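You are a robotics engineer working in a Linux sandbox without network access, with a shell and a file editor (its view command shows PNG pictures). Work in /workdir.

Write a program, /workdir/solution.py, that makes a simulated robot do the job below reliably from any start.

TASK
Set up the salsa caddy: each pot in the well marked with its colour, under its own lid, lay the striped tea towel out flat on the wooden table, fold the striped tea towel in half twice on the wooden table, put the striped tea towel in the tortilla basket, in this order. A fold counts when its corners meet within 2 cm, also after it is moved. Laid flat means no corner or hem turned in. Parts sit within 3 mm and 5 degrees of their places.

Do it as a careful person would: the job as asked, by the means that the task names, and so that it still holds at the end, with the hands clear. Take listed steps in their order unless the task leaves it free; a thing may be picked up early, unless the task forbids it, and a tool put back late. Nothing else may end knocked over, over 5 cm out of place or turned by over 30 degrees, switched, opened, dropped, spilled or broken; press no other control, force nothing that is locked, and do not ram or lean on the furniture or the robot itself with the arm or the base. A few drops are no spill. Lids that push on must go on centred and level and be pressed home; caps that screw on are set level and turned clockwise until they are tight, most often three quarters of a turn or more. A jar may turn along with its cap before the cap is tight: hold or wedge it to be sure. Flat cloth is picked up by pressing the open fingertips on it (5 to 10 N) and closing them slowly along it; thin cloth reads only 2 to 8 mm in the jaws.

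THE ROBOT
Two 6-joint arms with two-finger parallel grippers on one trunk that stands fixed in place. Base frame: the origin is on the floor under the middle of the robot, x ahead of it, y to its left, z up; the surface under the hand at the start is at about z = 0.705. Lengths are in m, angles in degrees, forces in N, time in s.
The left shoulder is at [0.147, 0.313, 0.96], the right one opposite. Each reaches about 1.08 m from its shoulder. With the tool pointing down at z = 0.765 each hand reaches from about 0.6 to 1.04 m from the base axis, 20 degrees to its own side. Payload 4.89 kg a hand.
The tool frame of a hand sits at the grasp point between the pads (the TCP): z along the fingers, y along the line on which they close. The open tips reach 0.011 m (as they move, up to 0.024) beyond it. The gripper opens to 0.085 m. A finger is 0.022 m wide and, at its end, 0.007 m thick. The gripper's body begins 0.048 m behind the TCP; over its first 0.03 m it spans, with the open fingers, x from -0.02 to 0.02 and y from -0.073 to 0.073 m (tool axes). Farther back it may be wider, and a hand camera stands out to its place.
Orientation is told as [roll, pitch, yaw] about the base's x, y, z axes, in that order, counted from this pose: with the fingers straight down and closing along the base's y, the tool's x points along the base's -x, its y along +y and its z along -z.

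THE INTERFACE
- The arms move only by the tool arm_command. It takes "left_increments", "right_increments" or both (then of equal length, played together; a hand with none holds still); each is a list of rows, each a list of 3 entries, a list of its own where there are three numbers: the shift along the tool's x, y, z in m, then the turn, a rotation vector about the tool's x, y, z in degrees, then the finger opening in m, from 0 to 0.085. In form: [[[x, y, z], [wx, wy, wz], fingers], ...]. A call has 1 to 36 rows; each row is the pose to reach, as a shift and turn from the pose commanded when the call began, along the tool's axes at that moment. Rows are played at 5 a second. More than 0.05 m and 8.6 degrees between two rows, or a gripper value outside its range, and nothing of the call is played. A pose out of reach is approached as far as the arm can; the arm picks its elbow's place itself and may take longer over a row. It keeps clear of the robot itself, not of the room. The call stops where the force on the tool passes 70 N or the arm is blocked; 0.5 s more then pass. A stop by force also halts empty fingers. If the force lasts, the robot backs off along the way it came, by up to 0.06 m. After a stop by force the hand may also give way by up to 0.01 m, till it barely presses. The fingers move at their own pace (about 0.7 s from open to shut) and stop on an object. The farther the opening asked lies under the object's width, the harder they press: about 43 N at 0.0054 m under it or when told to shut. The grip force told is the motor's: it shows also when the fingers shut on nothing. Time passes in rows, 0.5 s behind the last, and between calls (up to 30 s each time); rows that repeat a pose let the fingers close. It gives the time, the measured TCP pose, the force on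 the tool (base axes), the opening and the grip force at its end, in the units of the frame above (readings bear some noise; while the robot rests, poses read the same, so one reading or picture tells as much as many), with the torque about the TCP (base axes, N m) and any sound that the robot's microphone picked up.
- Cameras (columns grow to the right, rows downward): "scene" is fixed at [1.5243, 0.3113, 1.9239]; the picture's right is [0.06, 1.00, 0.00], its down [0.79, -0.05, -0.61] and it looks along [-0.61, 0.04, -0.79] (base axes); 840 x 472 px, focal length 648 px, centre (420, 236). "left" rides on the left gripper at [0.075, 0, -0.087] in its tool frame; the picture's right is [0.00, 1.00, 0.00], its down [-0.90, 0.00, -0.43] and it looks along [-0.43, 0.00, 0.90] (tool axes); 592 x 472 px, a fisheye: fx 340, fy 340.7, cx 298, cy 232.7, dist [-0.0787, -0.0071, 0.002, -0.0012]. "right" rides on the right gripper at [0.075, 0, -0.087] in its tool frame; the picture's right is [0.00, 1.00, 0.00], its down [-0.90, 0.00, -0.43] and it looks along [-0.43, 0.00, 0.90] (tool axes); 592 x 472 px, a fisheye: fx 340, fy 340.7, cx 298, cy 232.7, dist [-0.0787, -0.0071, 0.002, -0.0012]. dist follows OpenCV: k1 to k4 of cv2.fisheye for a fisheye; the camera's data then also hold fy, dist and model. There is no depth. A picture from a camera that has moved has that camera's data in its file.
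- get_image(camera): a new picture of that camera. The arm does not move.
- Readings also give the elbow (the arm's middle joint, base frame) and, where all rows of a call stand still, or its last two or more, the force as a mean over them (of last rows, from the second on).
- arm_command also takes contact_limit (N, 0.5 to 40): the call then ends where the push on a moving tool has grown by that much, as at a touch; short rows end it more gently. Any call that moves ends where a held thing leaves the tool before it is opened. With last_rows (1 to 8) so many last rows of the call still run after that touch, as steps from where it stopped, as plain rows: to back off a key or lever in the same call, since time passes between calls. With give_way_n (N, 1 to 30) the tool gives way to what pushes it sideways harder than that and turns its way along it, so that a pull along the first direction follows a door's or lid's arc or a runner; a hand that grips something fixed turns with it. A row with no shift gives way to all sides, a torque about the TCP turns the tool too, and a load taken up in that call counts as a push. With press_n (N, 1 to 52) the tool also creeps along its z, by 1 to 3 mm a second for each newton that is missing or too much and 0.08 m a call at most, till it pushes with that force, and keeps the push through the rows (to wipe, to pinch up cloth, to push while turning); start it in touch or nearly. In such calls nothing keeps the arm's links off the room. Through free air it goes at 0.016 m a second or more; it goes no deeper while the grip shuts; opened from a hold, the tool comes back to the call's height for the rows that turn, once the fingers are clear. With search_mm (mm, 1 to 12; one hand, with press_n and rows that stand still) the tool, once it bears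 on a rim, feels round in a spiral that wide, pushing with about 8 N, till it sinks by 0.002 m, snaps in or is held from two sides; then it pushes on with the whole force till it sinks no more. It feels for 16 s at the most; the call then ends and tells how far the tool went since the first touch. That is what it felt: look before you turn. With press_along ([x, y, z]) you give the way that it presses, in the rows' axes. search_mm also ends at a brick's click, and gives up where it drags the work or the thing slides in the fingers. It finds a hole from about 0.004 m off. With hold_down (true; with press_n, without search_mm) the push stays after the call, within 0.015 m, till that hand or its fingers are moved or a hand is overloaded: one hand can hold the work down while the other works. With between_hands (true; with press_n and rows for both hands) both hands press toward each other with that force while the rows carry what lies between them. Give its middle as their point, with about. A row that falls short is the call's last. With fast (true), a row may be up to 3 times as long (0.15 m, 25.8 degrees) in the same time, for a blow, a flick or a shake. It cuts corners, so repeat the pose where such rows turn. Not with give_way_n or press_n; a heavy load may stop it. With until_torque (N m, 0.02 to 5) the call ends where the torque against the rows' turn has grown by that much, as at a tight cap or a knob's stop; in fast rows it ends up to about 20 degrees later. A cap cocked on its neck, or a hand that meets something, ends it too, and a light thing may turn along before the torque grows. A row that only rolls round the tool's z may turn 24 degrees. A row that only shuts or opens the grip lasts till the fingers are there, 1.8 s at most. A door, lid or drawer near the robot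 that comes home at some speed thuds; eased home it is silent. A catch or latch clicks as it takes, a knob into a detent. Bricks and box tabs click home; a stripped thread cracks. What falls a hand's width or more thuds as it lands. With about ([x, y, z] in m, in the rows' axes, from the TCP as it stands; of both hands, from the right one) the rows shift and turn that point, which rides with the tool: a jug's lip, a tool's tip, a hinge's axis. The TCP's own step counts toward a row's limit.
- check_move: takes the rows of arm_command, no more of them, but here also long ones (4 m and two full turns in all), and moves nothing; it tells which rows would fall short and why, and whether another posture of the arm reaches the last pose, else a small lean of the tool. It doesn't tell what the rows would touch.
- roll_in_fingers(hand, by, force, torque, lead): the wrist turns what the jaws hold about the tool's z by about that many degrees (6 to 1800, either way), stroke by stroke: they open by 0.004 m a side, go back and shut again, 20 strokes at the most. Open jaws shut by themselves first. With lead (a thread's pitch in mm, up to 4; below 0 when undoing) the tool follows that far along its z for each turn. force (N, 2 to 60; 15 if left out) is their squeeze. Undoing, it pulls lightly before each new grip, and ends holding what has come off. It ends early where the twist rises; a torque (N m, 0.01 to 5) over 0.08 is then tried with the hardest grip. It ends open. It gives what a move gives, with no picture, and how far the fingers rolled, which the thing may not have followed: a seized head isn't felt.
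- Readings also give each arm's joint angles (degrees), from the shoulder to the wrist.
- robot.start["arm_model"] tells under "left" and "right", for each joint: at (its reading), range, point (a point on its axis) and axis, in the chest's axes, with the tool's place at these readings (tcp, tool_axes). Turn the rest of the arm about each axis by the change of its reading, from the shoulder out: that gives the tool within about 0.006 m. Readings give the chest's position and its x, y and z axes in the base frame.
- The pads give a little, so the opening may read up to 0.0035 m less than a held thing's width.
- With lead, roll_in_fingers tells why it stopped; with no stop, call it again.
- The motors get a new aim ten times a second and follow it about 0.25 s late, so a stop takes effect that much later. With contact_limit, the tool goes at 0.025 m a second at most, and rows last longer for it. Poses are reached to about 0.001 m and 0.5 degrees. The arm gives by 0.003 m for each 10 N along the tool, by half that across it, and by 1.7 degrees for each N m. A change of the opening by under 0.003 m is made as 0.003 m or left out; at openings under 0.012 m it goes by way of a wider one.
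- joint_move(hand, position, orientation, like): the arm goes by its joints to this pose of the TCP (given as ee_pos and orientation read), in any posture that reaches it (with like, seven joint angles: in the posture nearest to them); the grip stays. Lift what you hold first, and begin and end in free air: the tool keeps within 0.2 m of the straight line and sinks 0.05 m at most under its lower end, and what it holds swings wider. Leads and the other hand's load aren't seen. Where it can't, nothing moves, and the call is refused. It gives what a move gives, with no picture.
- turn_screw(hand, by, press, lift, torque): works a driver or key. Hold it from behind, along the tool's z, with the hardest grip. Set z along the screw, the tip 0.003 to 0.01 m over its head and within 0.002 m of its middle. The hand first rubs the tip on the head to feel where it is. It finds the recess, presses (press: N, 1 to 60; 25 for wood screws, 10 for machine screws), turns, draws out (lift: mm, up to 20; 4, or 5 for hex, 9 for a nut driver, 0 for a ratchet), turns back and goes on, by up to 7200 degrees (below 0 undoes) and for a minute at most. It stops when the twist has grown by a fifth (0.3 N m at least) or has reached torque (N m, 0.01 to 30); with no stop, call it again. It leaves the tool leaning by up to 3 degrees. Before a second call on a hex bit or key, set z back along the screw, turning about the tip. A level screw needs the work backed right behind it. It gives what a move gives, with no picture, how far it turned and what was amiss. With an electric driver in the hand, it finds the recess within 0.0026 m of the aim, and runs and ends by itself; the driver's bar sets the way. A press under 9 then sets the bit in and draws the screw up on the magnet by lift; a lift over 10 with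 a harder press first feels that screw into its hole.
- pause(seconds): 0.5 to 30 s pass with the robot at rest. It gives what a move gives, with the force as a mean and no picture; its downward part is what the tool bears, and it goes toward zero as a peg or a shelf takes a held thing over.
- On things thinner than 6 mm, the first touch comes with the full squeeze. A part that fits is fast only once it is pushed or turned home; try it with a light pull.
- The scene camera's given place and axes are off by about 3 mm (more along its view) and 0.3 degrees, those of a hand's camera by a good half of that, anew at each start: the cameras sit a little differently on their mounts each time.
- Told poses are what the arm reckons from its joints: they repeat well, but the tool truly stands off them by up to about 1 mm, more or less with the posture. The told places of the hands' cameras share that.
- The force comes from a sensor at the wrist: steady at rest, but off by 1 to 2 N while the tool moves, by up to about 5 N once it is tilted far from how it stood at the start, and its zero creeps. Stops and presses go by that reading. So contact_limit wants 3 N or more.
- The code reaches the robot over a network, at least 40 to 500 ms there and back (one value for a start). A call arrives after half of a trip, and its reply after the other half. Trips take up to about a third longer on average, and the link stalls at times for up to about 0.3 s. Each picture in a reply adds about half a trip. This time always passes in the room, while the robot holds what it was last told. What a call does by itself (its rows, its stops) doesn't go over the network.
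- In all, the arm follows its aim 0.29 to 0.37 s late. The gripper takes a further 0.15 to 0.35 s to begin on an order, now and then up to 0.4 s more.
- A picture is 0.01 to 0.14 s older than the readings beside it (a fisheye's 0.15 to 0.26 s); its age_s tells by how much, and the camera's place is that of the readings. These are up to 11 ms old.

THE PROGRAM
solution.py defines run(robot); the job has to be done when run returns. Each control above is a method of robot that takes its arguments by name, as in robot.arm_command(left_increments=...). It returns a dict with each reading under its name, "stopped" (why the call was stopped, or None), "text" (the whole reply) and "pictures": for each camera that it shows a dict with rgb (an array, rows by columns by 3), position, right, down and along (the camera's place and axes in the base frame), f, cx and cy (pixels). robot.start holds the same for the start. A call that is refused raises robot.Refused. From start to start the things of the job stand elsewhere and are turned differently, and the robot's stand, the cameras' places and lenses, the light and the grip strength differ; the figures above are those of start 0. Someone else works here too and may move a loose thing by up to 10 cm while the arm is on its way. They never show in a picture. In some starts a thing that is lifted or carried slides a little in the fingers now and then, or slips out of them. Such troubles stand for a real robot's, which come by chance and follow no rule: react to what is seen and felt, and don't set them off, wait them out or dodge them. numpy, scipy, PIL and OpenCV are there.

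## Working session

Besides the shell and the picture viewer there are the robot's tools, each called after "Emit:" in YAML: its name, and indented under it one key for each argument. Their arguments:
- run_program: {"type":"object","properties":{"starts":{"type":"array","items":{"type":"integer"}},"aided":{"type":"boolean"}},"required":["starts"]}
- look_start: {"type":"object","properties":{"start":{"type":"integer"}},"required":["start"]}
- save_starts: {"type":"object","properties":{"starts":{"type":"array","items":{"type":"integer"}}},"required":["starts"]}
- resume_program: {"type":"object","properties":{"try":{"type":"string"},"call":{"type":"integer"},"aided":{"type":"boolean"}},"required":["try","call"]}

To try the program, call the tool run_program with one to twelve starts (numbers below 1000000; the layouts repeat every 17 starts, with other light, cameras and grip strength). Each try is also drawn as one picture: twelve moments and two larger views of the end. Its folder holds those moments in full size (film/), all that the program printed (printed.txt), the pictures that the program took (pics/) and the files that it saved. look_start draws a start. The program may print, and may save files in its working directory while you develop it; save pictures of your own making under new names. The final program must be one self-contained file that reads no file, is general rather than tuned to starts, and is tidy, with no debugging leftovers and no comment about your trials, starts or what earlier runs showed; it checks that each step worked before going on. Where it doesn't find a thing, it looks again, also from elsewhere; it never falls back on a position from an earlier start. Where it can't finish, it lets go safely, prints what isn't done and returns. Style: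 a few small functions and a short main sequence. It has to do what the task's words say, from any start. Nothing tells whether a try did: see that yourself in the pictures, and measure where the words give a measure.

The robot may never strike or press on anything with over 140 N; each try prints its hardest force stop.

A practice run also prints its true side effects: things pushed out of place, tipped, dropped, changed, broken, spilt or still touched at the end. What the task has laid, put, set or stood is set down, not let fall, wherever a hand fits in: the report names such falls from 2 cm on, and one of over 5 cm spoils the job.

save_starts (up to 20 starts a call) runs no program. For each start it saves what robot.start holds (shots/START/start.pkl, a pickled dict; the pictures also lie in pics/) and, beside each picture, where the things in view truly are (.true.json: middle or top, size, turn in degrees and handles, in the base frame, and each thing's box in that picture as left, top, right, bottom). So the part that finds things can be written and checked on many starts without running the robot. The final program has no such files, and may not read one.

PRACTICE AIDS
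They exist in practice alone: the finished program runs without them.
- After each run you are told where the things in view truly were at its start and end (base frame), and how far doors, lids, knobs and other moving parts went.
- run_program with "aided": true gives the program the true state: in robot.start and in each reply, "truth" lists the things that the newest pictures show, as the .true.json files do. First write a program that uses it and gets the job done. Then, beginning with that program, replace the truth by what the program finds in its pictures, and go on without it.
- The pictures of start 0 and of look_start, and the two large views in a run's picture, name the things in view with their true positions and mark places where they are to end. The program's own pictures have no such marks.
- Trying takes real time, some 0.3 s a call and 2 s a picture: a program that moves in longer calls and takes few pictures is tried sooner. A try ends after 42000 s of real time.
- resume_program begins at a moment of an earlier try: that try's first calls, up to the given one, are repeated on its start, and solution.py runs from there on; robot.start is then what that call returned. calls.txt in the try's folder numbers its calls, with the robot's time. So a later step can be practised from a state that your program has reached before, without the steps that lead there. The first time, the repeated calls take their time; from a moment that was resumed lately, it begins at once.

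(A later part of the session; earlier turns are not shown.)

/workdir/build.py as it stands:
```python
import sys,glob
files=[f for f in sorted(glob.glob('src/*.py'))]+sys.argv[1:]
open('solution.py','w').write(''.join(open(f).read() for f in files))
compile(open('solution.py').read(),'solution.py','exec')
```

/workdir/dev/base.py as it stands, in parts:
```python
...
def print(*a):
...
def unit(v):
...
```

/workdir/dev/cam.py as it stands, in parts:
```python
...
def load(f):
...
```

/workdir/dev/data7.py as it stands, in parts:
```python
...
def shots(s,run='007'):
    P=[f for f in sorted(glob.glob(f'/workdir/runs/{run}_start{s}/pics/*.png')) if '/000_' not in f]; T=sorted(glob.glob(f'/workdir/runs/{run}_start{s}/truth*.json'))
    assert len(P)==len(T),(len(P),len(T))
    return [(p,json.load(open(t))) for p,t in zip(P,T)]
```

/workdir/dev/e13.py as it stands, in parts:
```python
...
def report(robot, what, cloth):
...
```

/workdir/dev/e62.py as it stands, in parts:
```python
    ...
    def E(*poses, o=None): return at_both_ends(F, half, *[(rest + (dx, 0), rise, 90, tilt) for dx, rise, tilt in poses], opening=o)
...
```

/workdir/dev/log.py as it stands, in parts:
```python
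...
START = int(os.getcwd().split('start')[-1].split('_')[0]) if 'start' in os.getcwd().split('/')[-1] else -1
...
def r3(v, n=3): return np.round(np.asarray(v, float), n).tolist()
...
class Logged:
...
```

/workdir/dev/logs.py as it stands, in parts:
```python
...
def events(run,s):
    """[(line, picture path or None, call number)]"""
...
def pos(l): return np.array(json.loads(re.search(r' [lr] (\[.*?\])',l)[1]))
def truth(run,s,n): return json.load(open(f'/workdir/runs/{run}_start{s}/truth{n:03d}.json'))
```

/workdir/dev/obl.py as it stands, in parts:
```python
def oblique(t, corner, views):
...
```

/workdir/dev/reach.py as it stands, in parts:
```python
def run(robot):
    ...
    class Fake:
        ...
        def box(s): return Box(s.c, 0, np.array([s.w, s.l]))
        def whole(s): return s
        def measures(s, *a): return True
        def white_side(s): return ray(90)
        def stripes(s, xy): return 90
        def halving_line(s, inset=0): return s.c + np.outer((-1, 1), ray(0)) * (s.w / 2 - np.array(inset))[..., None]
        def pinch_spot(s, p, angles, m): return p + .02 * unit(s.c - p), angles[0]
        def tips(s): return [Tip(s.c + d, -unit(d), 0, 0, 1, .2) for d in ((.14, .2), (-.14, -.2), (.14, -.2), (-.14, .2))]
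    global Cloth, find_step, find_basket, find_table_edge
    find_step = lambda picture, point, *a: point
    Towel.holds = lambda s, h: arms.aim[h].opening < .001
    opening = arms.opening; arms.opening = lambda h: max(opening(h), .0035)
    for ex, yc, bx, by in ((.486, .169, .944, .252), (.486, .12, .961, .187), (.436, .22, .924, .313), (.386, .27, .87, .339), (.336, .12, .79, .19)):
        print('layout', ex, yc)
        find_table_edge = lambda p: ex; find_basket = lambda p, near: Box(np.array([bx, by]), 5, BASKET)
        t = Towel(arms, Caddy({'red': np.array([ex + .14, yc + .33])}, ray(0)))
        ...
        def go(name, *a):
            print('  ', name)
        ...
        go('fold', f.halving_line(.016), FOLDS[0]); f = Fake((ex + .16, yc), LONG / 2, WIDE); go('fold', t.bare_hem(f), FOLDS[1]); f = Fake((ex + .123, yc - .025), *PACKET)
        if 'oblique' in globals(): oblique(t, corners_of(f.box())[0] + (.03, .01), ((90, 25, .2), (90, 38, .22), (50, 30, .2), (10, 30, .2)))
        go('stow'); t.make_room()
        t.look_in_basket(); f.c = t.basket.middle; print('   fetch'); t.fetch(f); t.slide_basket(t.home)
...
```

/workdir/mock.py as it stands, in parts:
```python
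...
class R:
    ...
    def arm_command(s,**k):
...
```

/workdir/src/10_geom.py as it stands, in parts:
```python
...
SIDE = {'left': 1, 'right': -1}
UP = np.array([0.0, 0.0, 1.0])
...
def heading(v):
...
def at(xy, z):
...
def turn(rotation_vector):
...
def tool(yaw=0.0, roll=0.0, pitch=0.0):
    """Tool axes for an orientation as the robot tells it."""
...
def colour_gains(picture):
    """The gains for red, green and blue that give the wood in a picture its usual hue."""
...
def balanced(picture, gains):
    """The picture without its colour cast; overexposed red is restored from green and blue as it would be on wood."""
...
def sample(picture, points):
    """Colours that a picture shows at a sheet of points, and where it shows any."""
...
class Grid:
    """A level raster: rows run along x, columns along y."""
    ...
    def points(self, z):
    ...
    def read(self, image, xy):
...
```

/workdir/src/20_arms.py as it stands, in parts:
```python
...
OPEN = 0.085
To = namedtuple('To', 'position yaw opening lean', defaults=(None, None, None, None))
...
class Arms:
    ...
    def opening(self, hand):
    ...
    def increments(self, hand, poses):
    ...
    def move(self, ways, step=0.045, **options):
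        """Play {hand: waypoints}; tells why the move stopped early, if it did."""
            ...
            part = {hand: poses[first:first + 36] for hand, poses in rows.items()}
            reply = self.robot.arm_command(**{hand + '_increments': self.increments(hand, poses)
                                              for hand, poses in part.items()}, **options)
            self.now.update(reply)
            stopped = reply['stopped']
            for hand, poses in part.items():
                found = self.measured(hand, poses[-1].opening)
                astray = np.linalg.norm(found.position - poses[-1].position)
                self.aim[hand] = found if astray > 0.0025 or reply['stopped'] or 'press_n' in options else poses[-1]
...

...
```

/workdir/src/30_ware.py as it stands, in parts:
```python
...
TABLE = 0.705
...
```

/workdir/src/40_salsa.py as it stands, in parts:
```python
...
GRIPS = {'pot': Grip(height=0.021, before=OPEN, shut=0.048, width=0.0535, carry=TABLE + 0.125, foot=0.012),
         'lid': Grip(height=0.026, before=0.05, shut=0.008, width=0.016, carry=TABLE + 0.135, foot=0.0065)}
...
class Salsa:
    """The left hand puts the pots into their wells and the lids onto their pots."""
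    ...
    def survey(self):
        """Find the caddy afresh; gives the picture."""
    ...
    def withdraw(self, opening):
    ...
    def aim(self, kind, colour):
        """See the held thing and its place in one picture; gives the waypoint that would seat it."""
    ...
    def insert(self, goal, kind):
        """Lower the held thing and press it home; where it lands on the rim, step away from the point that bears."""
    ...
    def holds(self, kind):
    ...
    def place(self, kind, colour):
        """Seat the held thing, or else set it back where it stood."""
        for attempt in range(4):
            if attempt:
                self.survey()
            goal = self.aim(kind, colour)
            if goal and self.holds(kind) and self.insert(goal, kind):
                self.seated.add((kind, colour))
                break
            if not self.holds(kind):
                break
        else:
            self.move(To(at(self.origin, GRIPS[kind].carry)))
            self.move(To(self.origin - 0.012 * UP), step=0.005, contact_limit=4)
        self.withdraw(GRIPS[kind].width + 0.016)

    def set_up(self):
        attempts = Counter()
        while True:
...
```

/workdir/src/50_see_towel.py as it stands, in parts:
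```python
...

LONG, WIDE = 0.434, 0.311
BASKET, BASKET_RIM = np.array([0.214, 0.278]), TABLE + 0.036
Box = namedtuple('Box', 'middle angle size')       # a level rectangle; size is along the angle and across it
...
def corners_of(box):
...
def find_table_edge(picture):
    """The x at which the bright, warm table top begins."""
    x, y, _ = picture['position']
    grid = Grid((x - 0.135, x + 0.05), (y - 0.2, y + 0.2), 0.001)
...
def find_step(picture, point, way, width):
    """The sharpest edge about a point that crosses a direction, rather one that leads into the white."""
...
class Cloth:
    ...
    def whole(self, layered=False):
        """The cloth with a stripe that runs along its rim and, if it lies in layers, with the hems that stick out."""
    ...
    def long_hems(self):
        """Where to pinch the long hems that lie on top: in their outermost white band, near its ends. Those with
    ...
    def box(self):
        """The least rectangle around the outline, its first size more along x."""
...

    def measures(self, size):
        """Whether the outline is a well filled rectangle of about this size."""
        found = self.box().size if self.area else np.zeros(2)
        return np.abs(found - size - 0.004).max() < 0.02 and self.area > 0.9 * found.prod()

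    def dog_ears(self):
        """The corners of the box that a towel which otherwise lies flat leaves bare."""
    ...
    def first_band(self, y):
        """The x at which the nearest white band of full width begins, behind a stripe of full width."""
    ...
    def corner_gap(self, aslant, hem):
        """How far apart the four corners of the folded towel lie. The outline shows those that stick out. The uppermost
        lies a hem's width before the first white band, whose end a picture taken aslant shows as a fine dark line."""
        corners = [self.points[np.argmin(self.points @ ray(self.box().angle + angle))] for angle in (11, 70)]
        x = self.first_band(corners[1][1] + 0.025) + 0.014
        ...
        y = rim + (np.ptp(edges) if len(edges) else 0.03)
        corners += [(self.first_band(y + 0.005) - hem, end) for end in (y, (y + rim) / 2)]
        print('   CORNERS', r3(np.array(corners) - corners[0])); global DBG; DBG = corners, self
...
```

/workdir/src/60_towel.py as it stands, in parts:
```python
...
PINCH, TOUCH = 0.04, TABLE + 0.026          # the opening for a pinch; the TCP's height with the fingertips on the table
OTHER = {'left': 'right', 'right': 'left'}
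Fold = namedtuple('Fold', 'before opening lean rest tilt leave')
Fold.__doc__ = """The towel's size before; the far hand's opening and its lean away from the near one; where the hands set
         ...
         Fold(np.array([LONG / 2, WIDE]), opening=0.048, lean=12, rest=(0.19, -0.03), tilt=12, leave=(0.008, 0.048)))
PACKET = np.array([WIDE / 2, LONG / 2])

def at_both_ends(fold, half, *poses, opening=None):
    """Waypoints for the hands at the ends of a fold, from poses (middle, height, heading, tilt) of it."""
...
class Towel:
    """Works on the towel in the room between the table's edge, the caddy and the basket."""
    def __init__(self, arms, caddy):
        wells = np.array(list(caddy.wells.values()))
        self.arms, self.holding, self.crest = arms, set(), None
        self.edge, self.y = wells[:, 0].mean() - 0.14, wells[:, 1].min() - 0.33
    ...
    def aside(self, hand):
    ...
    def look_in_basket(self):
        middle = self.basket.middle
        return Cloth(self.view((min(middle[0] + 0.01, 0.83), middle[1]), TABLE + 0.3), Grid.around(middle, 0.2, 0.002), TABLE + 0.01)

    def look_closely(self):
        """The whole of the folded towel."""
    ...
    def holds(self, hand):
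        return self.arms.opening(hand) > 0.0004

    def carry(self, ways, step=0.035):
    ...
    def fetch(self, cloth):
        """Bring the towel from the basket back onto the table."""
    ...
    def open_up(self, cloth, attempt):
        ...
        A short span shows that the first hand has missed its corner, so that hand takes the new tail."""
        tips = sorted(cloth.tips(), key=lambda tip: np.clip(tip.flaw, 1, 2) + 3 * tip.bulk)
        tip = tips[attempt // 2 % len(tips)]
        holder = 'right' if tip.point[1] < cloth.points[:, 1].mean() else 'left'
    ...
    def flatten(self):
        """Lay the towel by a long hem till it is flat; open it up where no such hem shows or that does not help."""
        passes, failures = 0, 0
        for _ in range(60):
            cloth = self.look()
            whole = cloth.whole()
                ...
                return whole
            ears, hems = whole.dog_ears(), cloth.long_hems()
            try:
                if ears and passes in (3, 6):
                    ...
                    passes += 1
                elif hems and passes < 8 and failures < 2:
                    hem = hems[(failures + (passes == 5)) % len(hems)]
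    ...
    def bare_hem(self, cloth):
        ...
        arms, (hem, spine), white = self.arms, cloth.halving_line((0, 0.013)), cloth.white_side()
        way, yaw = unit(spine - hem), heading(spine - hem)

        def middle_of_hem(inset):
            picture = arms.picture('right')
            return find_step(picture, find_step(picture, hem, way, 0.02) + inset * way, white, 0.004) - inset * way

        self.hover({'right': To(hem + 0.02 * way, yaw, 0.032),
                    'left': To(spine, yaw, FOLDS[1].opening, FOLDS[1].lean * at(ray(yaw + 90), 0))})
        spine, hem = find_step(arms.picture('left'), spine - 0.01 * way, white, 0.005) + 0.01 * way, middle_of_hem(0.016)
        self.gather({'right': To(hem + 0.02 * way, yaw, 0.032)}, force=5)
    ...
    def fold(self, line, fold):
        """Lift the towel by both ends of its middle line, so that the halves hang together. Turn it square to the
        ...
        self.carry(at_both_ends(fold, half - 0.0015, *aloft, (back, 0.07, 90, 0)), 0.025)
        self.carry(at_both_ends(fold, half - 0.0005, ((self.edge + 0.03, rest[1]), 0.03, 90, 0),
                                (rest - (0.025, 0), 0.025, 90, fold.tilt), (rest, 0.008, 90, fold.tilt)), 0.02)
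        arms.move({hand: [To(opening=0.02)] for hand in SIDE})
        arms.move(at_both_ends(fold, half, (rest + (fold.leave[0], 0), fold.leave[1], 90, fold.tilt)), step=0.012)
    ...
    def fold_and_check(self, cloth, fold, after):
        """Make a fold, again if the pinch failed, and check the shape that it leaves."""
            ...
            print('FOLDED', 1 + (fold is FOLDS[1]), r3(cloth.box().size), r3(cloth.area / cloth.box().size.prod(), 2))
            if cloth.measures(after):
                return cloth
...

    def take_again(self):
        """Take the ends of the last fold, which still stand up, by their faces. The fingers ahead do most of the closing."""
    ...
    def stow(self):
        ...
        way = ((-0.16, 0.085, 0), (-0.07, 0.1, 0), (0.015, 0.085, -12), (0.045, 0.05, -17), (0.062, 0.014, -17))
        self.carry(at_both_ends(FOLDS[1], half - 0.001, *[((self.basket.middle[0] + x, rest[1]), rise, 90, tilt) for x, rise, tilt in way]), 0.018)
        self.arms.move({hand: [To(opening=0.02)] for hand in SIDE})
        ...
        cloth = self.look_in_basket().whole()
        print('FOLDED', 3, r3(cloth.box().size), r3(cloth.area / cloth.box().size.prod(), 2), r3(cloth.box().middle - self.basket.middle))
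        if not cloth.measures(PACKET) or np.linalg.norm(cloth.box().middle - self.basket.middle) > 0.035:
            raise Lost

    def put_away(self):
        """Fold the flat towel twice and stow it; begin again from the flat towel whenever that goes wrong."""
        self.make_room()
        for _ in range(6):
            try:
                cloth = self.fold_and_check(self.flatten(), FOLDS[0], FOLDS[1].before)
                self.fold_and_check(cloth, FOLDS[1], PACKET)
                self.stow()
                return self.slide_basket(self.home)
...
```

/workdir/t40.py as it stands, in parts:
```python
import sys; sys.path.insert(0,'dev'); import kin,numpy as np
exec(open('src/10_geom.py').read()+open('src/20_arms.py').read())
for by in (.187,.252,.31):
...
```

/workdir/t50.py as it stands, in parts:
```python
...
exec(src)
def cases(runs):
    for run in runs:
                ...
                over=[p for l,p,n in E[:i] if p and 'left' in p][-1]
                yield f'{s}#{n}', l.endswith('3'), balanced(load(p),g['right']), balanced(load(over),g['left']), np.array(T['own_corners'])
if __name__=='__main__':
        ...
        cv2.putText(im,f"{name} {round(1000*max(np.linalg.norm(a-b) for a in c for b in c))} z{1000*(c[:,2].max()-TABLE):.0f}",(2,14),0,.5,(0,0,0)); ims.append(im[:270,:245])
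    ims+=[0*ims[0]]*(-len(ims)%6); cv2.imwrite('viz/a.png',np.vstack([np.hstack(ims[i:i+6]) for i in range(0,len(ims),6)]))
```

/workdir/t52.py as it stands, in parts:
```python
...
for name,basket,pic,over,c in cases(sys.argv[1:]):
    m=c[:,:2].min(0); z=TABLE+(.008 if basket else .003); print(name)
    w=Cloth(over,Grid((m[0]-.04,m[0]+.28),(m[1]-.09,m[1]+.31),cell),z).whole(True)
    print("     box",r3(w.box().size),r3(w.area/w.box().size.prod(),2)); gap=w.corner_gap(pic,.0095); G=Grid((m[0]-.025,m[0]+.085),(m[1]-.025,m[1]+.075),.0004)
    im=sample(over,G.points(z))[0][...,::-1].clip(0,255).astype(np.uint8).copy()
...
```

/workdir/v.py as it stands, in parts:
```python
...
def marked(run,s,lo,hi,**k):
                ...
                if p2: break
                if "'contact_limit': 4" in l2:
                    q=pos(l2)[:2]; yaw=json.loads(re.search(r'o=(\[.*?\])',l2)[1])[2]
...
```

```bash
cd /workdir && cat > t54.py <<'E'
exec(open('t50.py').read().split("def cases")[0])
run=sys.argv[1]; ims=[]
for a in sys.argv[2:]:
    s,*ns=a.split(':'); E=events(run,s); d=f'runs/{run}_start{s}'; g=colour_gains(load(f'{d}/pics/000_left.png'))
    for n in map(int,ns):
        i=[k for k,(l,p,m) in enumerate(E) if p and m==n][0]; pic=balanced(load(E[i][1]),g)
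        x,y,_=pic['position']; G=Grid((x-.13,x+.3),(y-.29,y+.29),.002); F=Grid((x-.13,x+.3),(y-.29,y+.29),.0016)
        im=sample(pic,F.points(TABLE+.002))[0][...,::-1].clip(0,255).astype(np.uint8).copy()
        U=lambda p: tuple(int(v) for v in ((np.asarray(p)[:2]-F.origin)/F.cell)[::-1])
        T=[t for t in truth(run,s,n) if 'towel' in t['name']]
        if T:
            for k,c in enumerate(T[0]['own_corners']): cv2.circle(im,U(c),3,(0,160,0),-1); cv2.putText(im,str(k),U(np.add(c,.004)),0,.4,(0,110,0))
        seen=0
        for l,p,m in E[i+1:]:
            if l.startswith('LOOK') and seen: break
            seen|=l.startswith('LOOK')
            if "'contact_limit': 4" in l: cv2.circle(im,U(pos(l)),5,(255,0,0),2)
            if 'SPAN' in l or 'GRIP' in l: break
        cv2.putText(im,f'{s}#{n}',(2,14),0,.5,(0,0,0)); ims.append(im[:265,:360])
ims+=[0*ims[0]]*(-len(ims)%4); cv2.imwrite('viz/a.png',np.vstack([np.hstack(ims[i:i+4]) for i in range(0,len(ims),4)]))
E
python3 t54.py 080 89:57:71 91:85:99:113:127 92:223:237:251 95:234:248 97:57:71:85 88:57:222 94:216 87:57:71:85
```

```text
(no output)
```

View /workdir/viz/a.png

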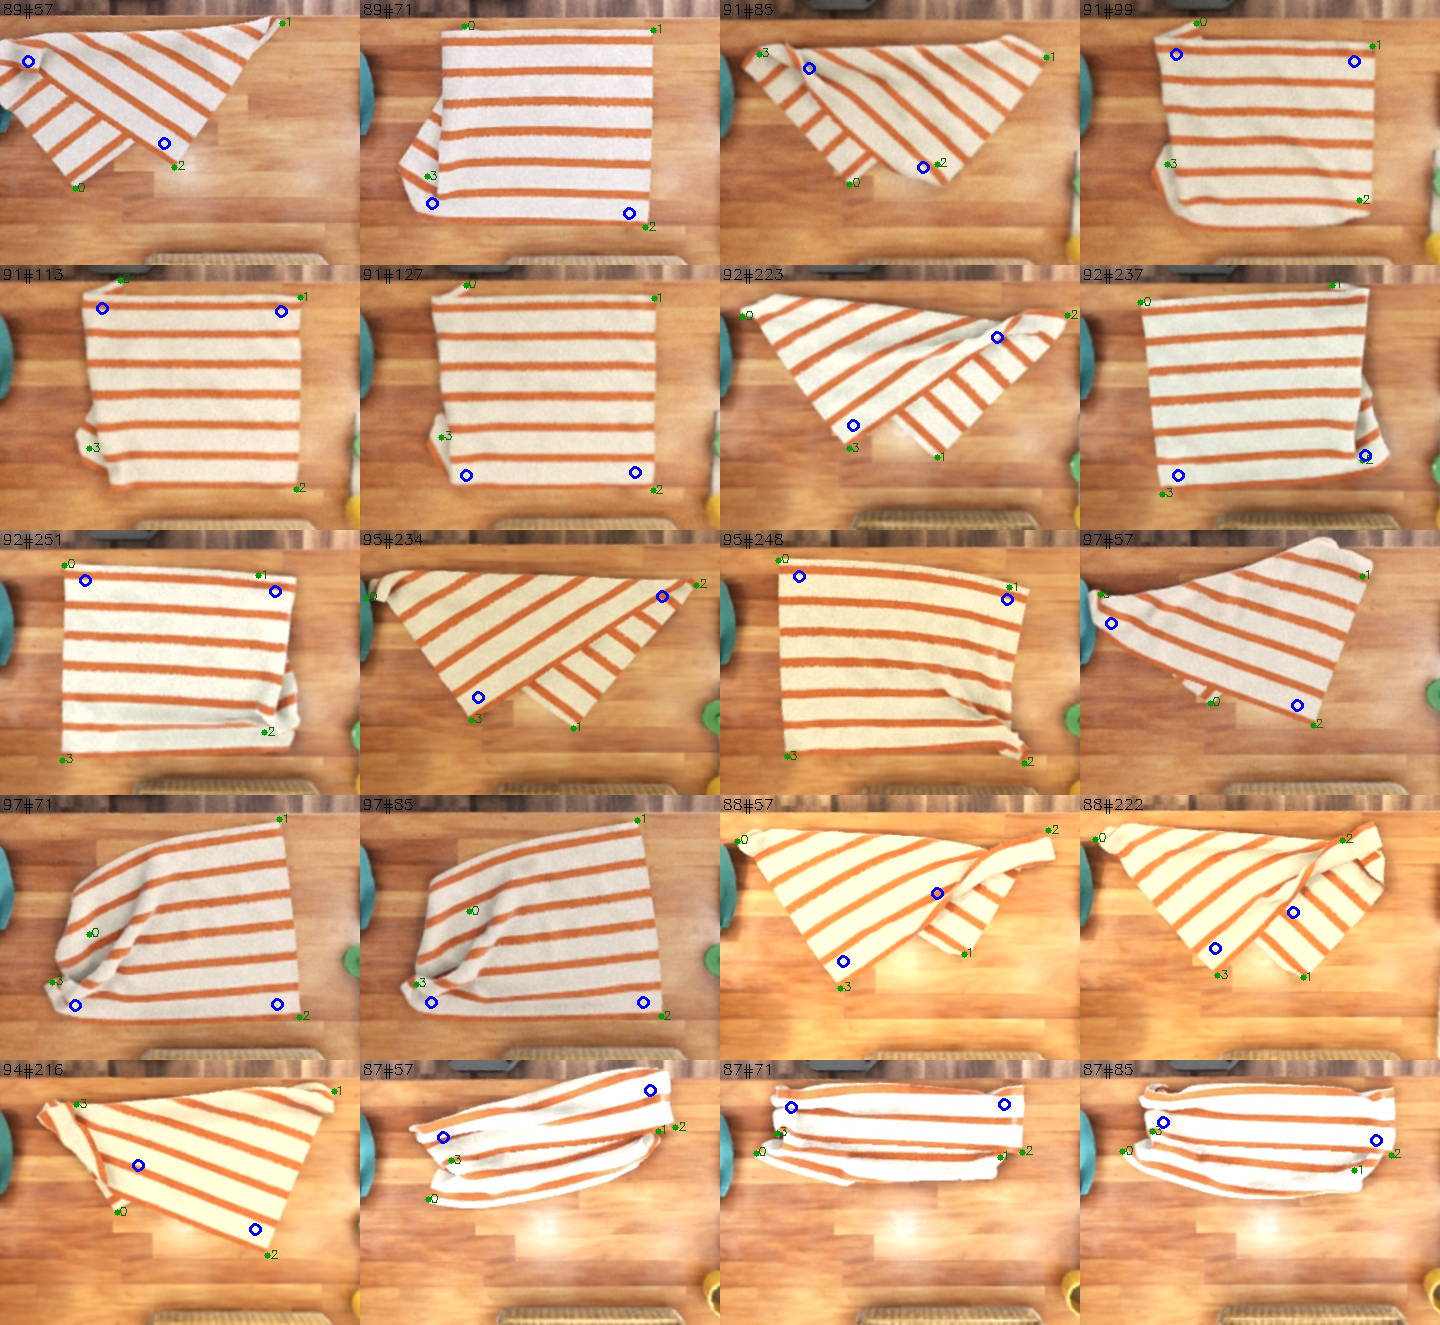

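```bash
cd /workdir && python3 - <<'E'
s=open('src/60_towel.py').read()
def rep(a,b):
    global s
    assert s.count(a)==1,(s.count(a),a); s=s.replace(a,b)
a=s.index("Fold = namedtuple"); b=s.index("PACKET = ")
s=s[:a]+'''Fold = namedtuple('Fold', 'before opening lean rest tilt bend leave')
Fold.__doc__ = """The towel's size before; the far hand's opening and its lean away from the near one; where the hands set
the fold down, from the middle of the table's edge, and how tilted; how far they bend its crest back, so that it stays
standing; where they then go, ahead and up."""
FOLDS = (Fold(np.array([WIDE, LONG]), opening=PINCH, lean=0, rest=(0.245, 0), tilt=0, bend=0, leave=(0.035, 0.008)),
         Fold(np.array([LONG / 2, WIDE]), opening=0.048, lean=12, rest=(0.19, -0.03), tilt=12, bend=35, leave=(0.008, 0.048)))
PATIENCE = 2200                             # seconds on the robot's clock after which nothing is begun anew
'''+s[b:]
rep("self.arms, self.holding, self.crest = arms, set(), None","self.arms, self.holding, self.crest, self.top_hem = arms, set(), None, None")
rep("return self.arms.opening(hand) > 0.0004","return self.arms.opening(hand) > 0.0002")
rep("""        tips = sorted(cloth.tips(), key=lambda tip: np.clip(tip.flaw, 1, 2) + 3 * tip.bulk)
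""","""        folded = any(map(cloth.whole().measures, (FOLDS[1].before, PACKET)))
        tips = sorted(cloth.tips(), key=lambda tip: tip.point.sum() if folded else np.clip(tip.flaw, 1, 2) + 3 * tip.bulk)
""")
rep("""        passes, failures = 0, 0
        for _ in range(60):
""","""        passes, failures, share = 0, 0, 0
        while self.arms.now['t'] < PATIENCE:
""")
rep("""            ears, hems = whole.dog_ears(), cloth.long_hems()
""","""            ears, hems, before, share = whole.dog_ears(), cloth.long_hems(), share, whole.area / LONG / WIDE
            stalled = passes > 7 or failures > 1 or passes and not failures and share < min(before + 0.05, 0.88)
""")
rep("elif hems and passes < 8 and failures < 2:","elif hems and not stalled:")
rep("""        def middle_of_hem(inset):
            picture = arms.picture('right')
            return find_step(picture, find_step(picture, hem, way, 0.02) + inset * way, white, 0.004) - inset * way
""","""        self.top_hem = WHITE_HEM if white[1] > 0 else 0
        print('   WHITE', r3(white))

        def on_middle(picture, point, inset):
            return find_step(picture, point + inset * way, white, 0.0045) - inset * way - 0.0015 * white

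        def middle_of_hem(inset):
            picture = arms.picture('right')
            return on_middle(picture, find_step(picture, hem, way, 0.02), inset)
""")
rep("way, yaw = unit(spine - hem), heading(spine - hem)\n\n","way, yaw = unit(spine - hem), heading(spine - hem)\n")
rep("find_step(arms.picture('left'), spine - 0.01 * way, white, 0.005) + 0.01 * way, middle_of_hem(0.016)","on_middle(arms.picture('left'), spine, -0.01), middle_of_hem(0.016)")
rep("""        self.carry(at_both_ends(fold, half - 0.0005, ((self.edge + 0.03, rest[1]), 0.03, 90, 0),
                                (rest - (0.025, 0), 0.025, 90, fold.tilt), (rest, 0.008, 90, fold.tilt)), 0.02)
""","""        down, bent = (rest, 0.008, 90, fold.tilt), (rest - (0.0004 * fold.bend, 0), 0.007, 90, fold.tilt - fold.bend)
        self.carry(at_both_ends(fold, half - 0.0005, ((self.edge + 0.03, rest[1]), 0.03, 90, 0), (rest - (0.025, 0), 0.025, 90, fold.tilt),
                                down, *[bent, bent, down] * bool(fold.bend)), 0.02)
""")
rep("if cloth.measures(after):","if cloth.measures(after, 0.013):")
rep("""    def take_again(self):""","""    def check_corners(self, cloth):
        \"\"\"Look at the four corners of the folded towel from the side as well, and make sure that they meet.\"\"\"
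        aslant = To(at(corners_of(cloth.box())[0] + (0.03, -0.02), TABLE + 0.12), 90, OPEN, (12, 0, 0))
        self.arms.move({'right': [aslant._replace(position=aslant.position + 0.1 * UP), aslant], 'left': [self.aside('left')]})
        gap = cloth.whole(layered=True).corner_gap(self.arms.picture('right'), self.top_hem)
        print('GAP', r3(gap))
        if gap > 0.017:
            raise Lost

    def take_again(self):""")
rep("half - 0.001, *[((self.basket","half - 0.0025, *[((self.basket")
rep("""        if not cloth.measures(PACKET) or np.linalg.norm(cloth.box().middle - self.basket.middle) > 0.035:
            raise Lost
""","""        if not cloth.measures(PACKET) or np.linalg.norm(cloth.box().middle - self.basket.middle) > 0.035:
            raise Lost
        self.check_corners(cloth)
""")
rep("        for _ in range(6):\n","        while self.arms.now['t'] < PATIENCE:\n")
rep("                self.fold_and_check(cloth, FOLDS[1], PACKET)\n","                self.check_corners(self.fold_and_check(cloth, FOLDS[1], PACKET))\n")
rep("r3(cloth.box().size), r3(cloth.area / cloth.box().size.prod(), 2), r3(cloth.box().middle - self.basket.middle))","cloth.area and (r3(cloth.box().size), r3(cloth.area / cloth.box().size.prod(), 2), r3(cloth.box().middle - self.basket.middle)))")
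rep("TABLE + 0.01)\n\n    def look_closely","TABLE + 0.008)\n\n    def look_closely")
open('src/60_towel.py','w').write(s)
s=open('src/50_see_towel.py').read()
rep("LONG, WIDE = 0.434, 0.311\n","LONG, WIDE, WHITE_HEM = 0.434, 0.311, 0.0105         # one long hem is white, the other is a stripe\n")
rep("def measures(self, size):","def measures(self, size, slack=0.02):")
rep("size - 0.004).max() < 0.02","size - 0.004).max() < slack")
rep("self.first_band(y + 0.005) - hem,","self.first_band(y + 0.005) - 0.0095 - hem,")
open('src/50_see_towel.py','w').write(s)
E
sed -i 's/corner_gap(pic,.0095)/corner_gap(pic,0)/; s/z).whole(True)/z).whole().whole(True)/; s/(.008 if basket else .003)/(.008 if basket else .002)/' t52.py; python3 t52.py 080 >/dev/null; cat mock.py | head -70; cat dev/logs.py | head -3
```

```text
"""smoke test: python3 mock.py START  (kinematic mock; pictures are the start's)"""
import pickle,json,sys,os,runpy,numpy as np
from scipy.spatial.transform import Rotation as Rot
sys.path.insert(0,'/workdir/dev'); import kin
n=int(sys.argv[1]); S=pickle.load(open(f'/workdir/shots/{n}/start.pkl','rb')); T=json.load(open(f'/workdir/shots/{n}/pics/000_scene.true.json'))['things']
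D=np.diag([-1.,1,-1])
class R:
    class Refused(Exception): pass
    def __init__(s):
        s.start=dict(S,truth=T); s.t=0; s.p={h:(np.array(S[h+'_ee_pos']),kin.ori(*S[h+'_orientation']),.085) for h in('left','right')}; s.q={h:None for h in s.p}
    def reply(s):
        r=dict(t=s.t,stopped=None,text='',truth=T)
        for h,(p,A,g) in s.p.items():
            r.update({h+'_ee_pos':p.round(4).tolist(),h+'_orientation':Rot.from_matrix(A@D).as_euler('xyz',degrees=True).round(1).tolist(),h+'_ft_force':[0,0,0],h+'_mean force':[0,0,0],h+'_moment':[0,0,0],h+'_opening':round(max(g,.003),4),h+'_grasp_force':0})
        return r
    def arm_command(s,**k):
        L={len(v) for a,v in k.items() if 'incr' in a}; assert len(L)==1 and 1<=min(L)<=36,L
        json.dumps(k)
        for h in s.p:
            if h+'_increments' in k:
                p0,A0,_=s.p[h]; a,B=np.zeros(3),np.eye(3)
                for i,(d,w,g) in enumerate(k[h+'_increments']):
                    if i%8==7: s.q[h]=kin.ik(h,p0+A0@a,A0@B,s.q[h])[0]
                    W=Rot.from_rotvec(w,degrees=True).as_matrix(); assert np.linalg.norm(d-a)<=.05 and np.degrees(Rot.from_matrix(B.T@W).magnitude())<=8.6 and 0<=g<=.085,(d,a,w,g); a,B=np.array(d),W
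                s.p[h]=(p0+A0@a,A0@B,g); s.q[h],e=kin.ik(h,s.p[h][0],s.p[h][1],s.q[h])
                if e>.002: print('UNREACHABLE',h,s.p[h][0].round(3),round(e,3),s.q[h].round())
        s.t+=.2*min(L)+.5; return s.reply()
    def pause(s,seconds): s.t+=seconds; return s.reply()
    def get_image(s,camera): return dict(pictures={camera:S['pictures'][camera]},truth=T,text='',stopped=None)
os.makedirs(f'/tmp/mock_start{n}',exist_ok=True); os.chdir(f'/tmp/mock_start{n}'); open('log.txt','w')
r=R(); runpy.run_path('/workdir/solution.py')['run'](r); print('ok, t',round(r.t))
import glob,re,json,sys,numpy as np
sys.path.insert(0,'/workdir/dev')
from cam import load
```

View /workdir/viz/a.png

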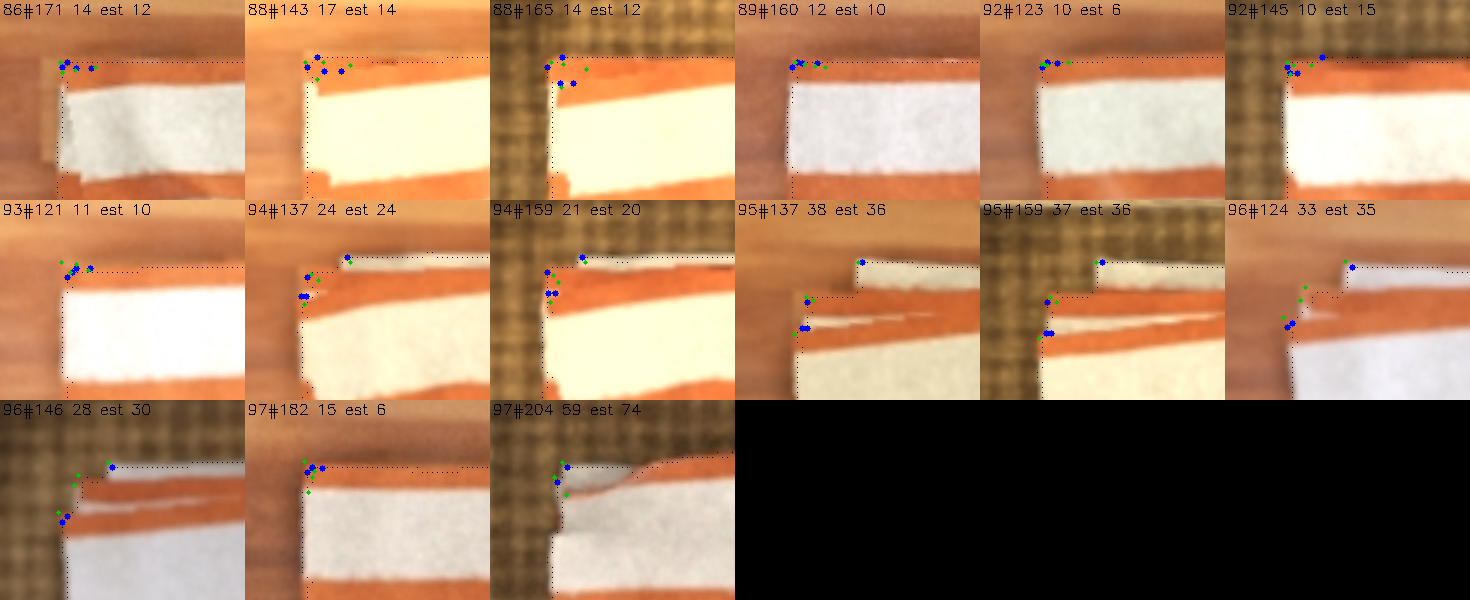

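```bash
cd /workdir; python3 - <<'E'
def edit(f,*pairs):
    s=open(f).read()
    for a,b in pairs:
        assert s.count(a)==1,(s.count(a),a); s=s.replace(a,b)
    open(f,'w').write(s)
edit('src/50_see_towel.py',("(11, 70)","(13, 70)"))
edit('src/20_arms.py',("""            reply = self.robot.arm_command(**{hand + '_increments': self.increments(hand, poses)
                                              for hand, poses in part.items()}, **options)
""","""            try:
                reply = self.robot.arm_command(**{hand + '_increments': self.increments(hand, poses)
                                                  for hand, poses in part.items()}, **options)
            except self.robot.Refused as refusal:
                print('REFUSED', refusal)
                return f'refused: {refusal}'
"""))
s=open('src/40_salsa.py').read(); a=s.index("        for attempt in range(4):"); b=s.index("    def set_up")
s=s[:a]+"""        try:
            for attempt in range(4):
                if attempt:
                    self.survey()
                goal = self.aim(kind, colour)
                if goal and self.holds(kind) and self.insert(goal, kind):
                    self.seated.add((kind, colour))
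                if (kind, colour) in self.seated or not self.holds(kind):
                    break
        finally:
            if (kind, colour) not in self.seated and self.holds(kind):
                self.move(To(at(self.origin, GRIPS[kind].carry)))
                self.move(To(self.origin - 0.012 * UP), step=0.005, contact_limit=4)
            self.withdraw(GRIPS[kind].width + 0.016)

"""+s[b:]
open('src/40_salsa.py','w').write(s)
edit('dev/reach.py',("        if 'oblique' in globals(): oblique(t, corners_of(f.box())[0] + (.03, .01), ((90, 25, .2), (90, 38, .22), (50, 30, .2), (10, 30, .2)))\n","        f.corner_gap = lambda *a: 0; t.check_corners(f); f.c = t.crest[0] + (.173, 0)\n"),("def whole(s): return s","def whole(s, layered=0): return s"))
E
python3 build.py dev/reach.py && python3 mock.py 0 | grep -v "BASKET\|SPAN\|TAIL\|GRIP\|TOP\|BOTTOM\|WHITE\|AGAIN" | tr '\n' ' '
```

```text
layout 0.486 0.169    open_up    fold    fold    lost GAP     stow UNREACHABLE right [0.972 0.032 0.745] 0.027 [ 20.  90.   2. 111.  95. -71.] UNREACHABLE right [0.972 0.032 0.745] 0.027 [ 20.  90.   2. 111.  95. -71.] UNREACHABLE right [0.972 0.032 0.835] 0.029 [ 20.  84.   2. 105.  95. -71.] FOLDED 3 ('', '', '') GAP     fetch layout 0.486 0.12    open_up    fold    fold    lost GAP     stow UNREACHABLE right [ 0.972 -0.017  0.745] 0.009 [ 17.  90.   2. 109.  95. -74.] UNREACHABLE right [ 0.972 -0.017  0.745] 0.009 [ 17.  90.   2. 109.  95. -74.] UNREACHABLE right [ 0.972 -0.017  0.835] 0.011 [ 17.  84.   2. 103.  95. -74.] FOLDED 3 ('', '', '') GAP     fetch layout 0.436 0.22    open_up    fold    fold    lost GAP     stow UNREACHABLE right [0.922 0.083 0.745] 0.012 [ 24.  90.   2. 109.  97. -67.] UNREACHABLE right [0.922 0.083 0.745] 0.012 [ 24.  90.   2. 109.  97. -67.] UNREACHABLE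 right [0.922 0.083 0.835] 0.015 [ 24.  84.   2. 103.  97. -67.] FOLDED 3 ('', '', '') GAP     fetch layout 0.386 0.27    open_up    fold    fold    lost GAP     stow UNREACHABLE right [0.872 0.133 0.835] 0.004 [ 28.  84.   2. 101.  98. -63.] FOLDED 3 ('', '', '') GAP     fetch layout 0.336 0.12    open_up    fold    fold    lost GAP     stow FOLDED 3 ('', '', '') GAP     fetch ok, t 902 
```

```bash
cd /workdir && sed -i 's/max(opening(h), .0035)/max(opening(h), .0032)/' dev/reach.py && python3 build.py dev/reach.py && python3 mock.py 0 | grep -v "BASKET\|SPAN\|TAIL\|GRIP\|TOP\|BOTTOM\|WHITE\|AGAIN" | tr '\n' ' '
cat > dev/cfg.py <<'E'

LIMIT = 9000
TOWEL_ONLY = lambda s: False
AGAIN = True
E
cat > dev/full.py <<'E'

# dev wrapper: logs every call, reports truth at the checks; TOWEL_ONLY starts skip the pots; AGAIN repeats the towel
_run = run
def run(robot):
    robot = Logged(robot); report(robot)
    if TOWEL_ONLY(START): Salsa.set_up = Salsa.survey
    if AGAIN:
        once = Towel.put_away
        def put_away(self):
            while True:
                once(self); print('ACCEPTED'); builtins.print('ok', end=' ')
                if time.time() - robot.t0 > LIMIT - 2700: return
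                self.fetch(self.look_in_basket())
        Towel.put_away = put_away
    try: _run(robot)
    except TimeUp: builtins.print('TIME UP at', robot.n)
E
python3 - <<'E'
import glob
exec(''.join(open(f).read() for f in sorted(glob.glob('src/*.py'))))
import sys; sys.path.insert(0,'dev'); import kin
for ex,yc in ((.336,.12),(.336,.27),(.486,.12),(.486,.27),(.386,.22)):
    rest=np.array([ex+.19-.014,yc-.03]); W=at_both_ends(FOLDS[1],.102,(rest,.007,90,-23))
    print([ (h,round(kin.ik(h,W[h][0].position,turn(W[h][0].lean)@tool(90),None)[1],4)) for h in SIDE])
E
```

```text
layout 0.486 0.169    open_up    fold    fold GAP     stow FOLDED 3 ('', '', '') GAP     fetch layout 0.486 0.12    open_up    fold    fold GAP     stow FOLDED 3 ('', '', '') GAP     fetch layout 0.436 0.22    open_up    fold    fold GAP     stow FOLDED 3 ('', '', '') GAP     fetch layout 0.386 0.27    open_up    fold    fold GAP     stow FOLDED 3 ('', '', '') GAP     fetch layout 0.336 0.12    open_up    fold    fold GAP     stow FOLDED 3 ('', '', '') GAP     fetch ok, t 1025 [('left', np.float64(0.0)), ('right', np.float64(0.0))]
[('left', np.float64(0.0)), ('right', np.float64(0.0))]
[('left', np.float64(0.0)), ('right', np.float64(0.0))]
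[('left', np.float64(0.0)), ('right', np.float64(0.0))]
[('left', np.float64(0.0)), ('right', np.float64(0.0))]
```

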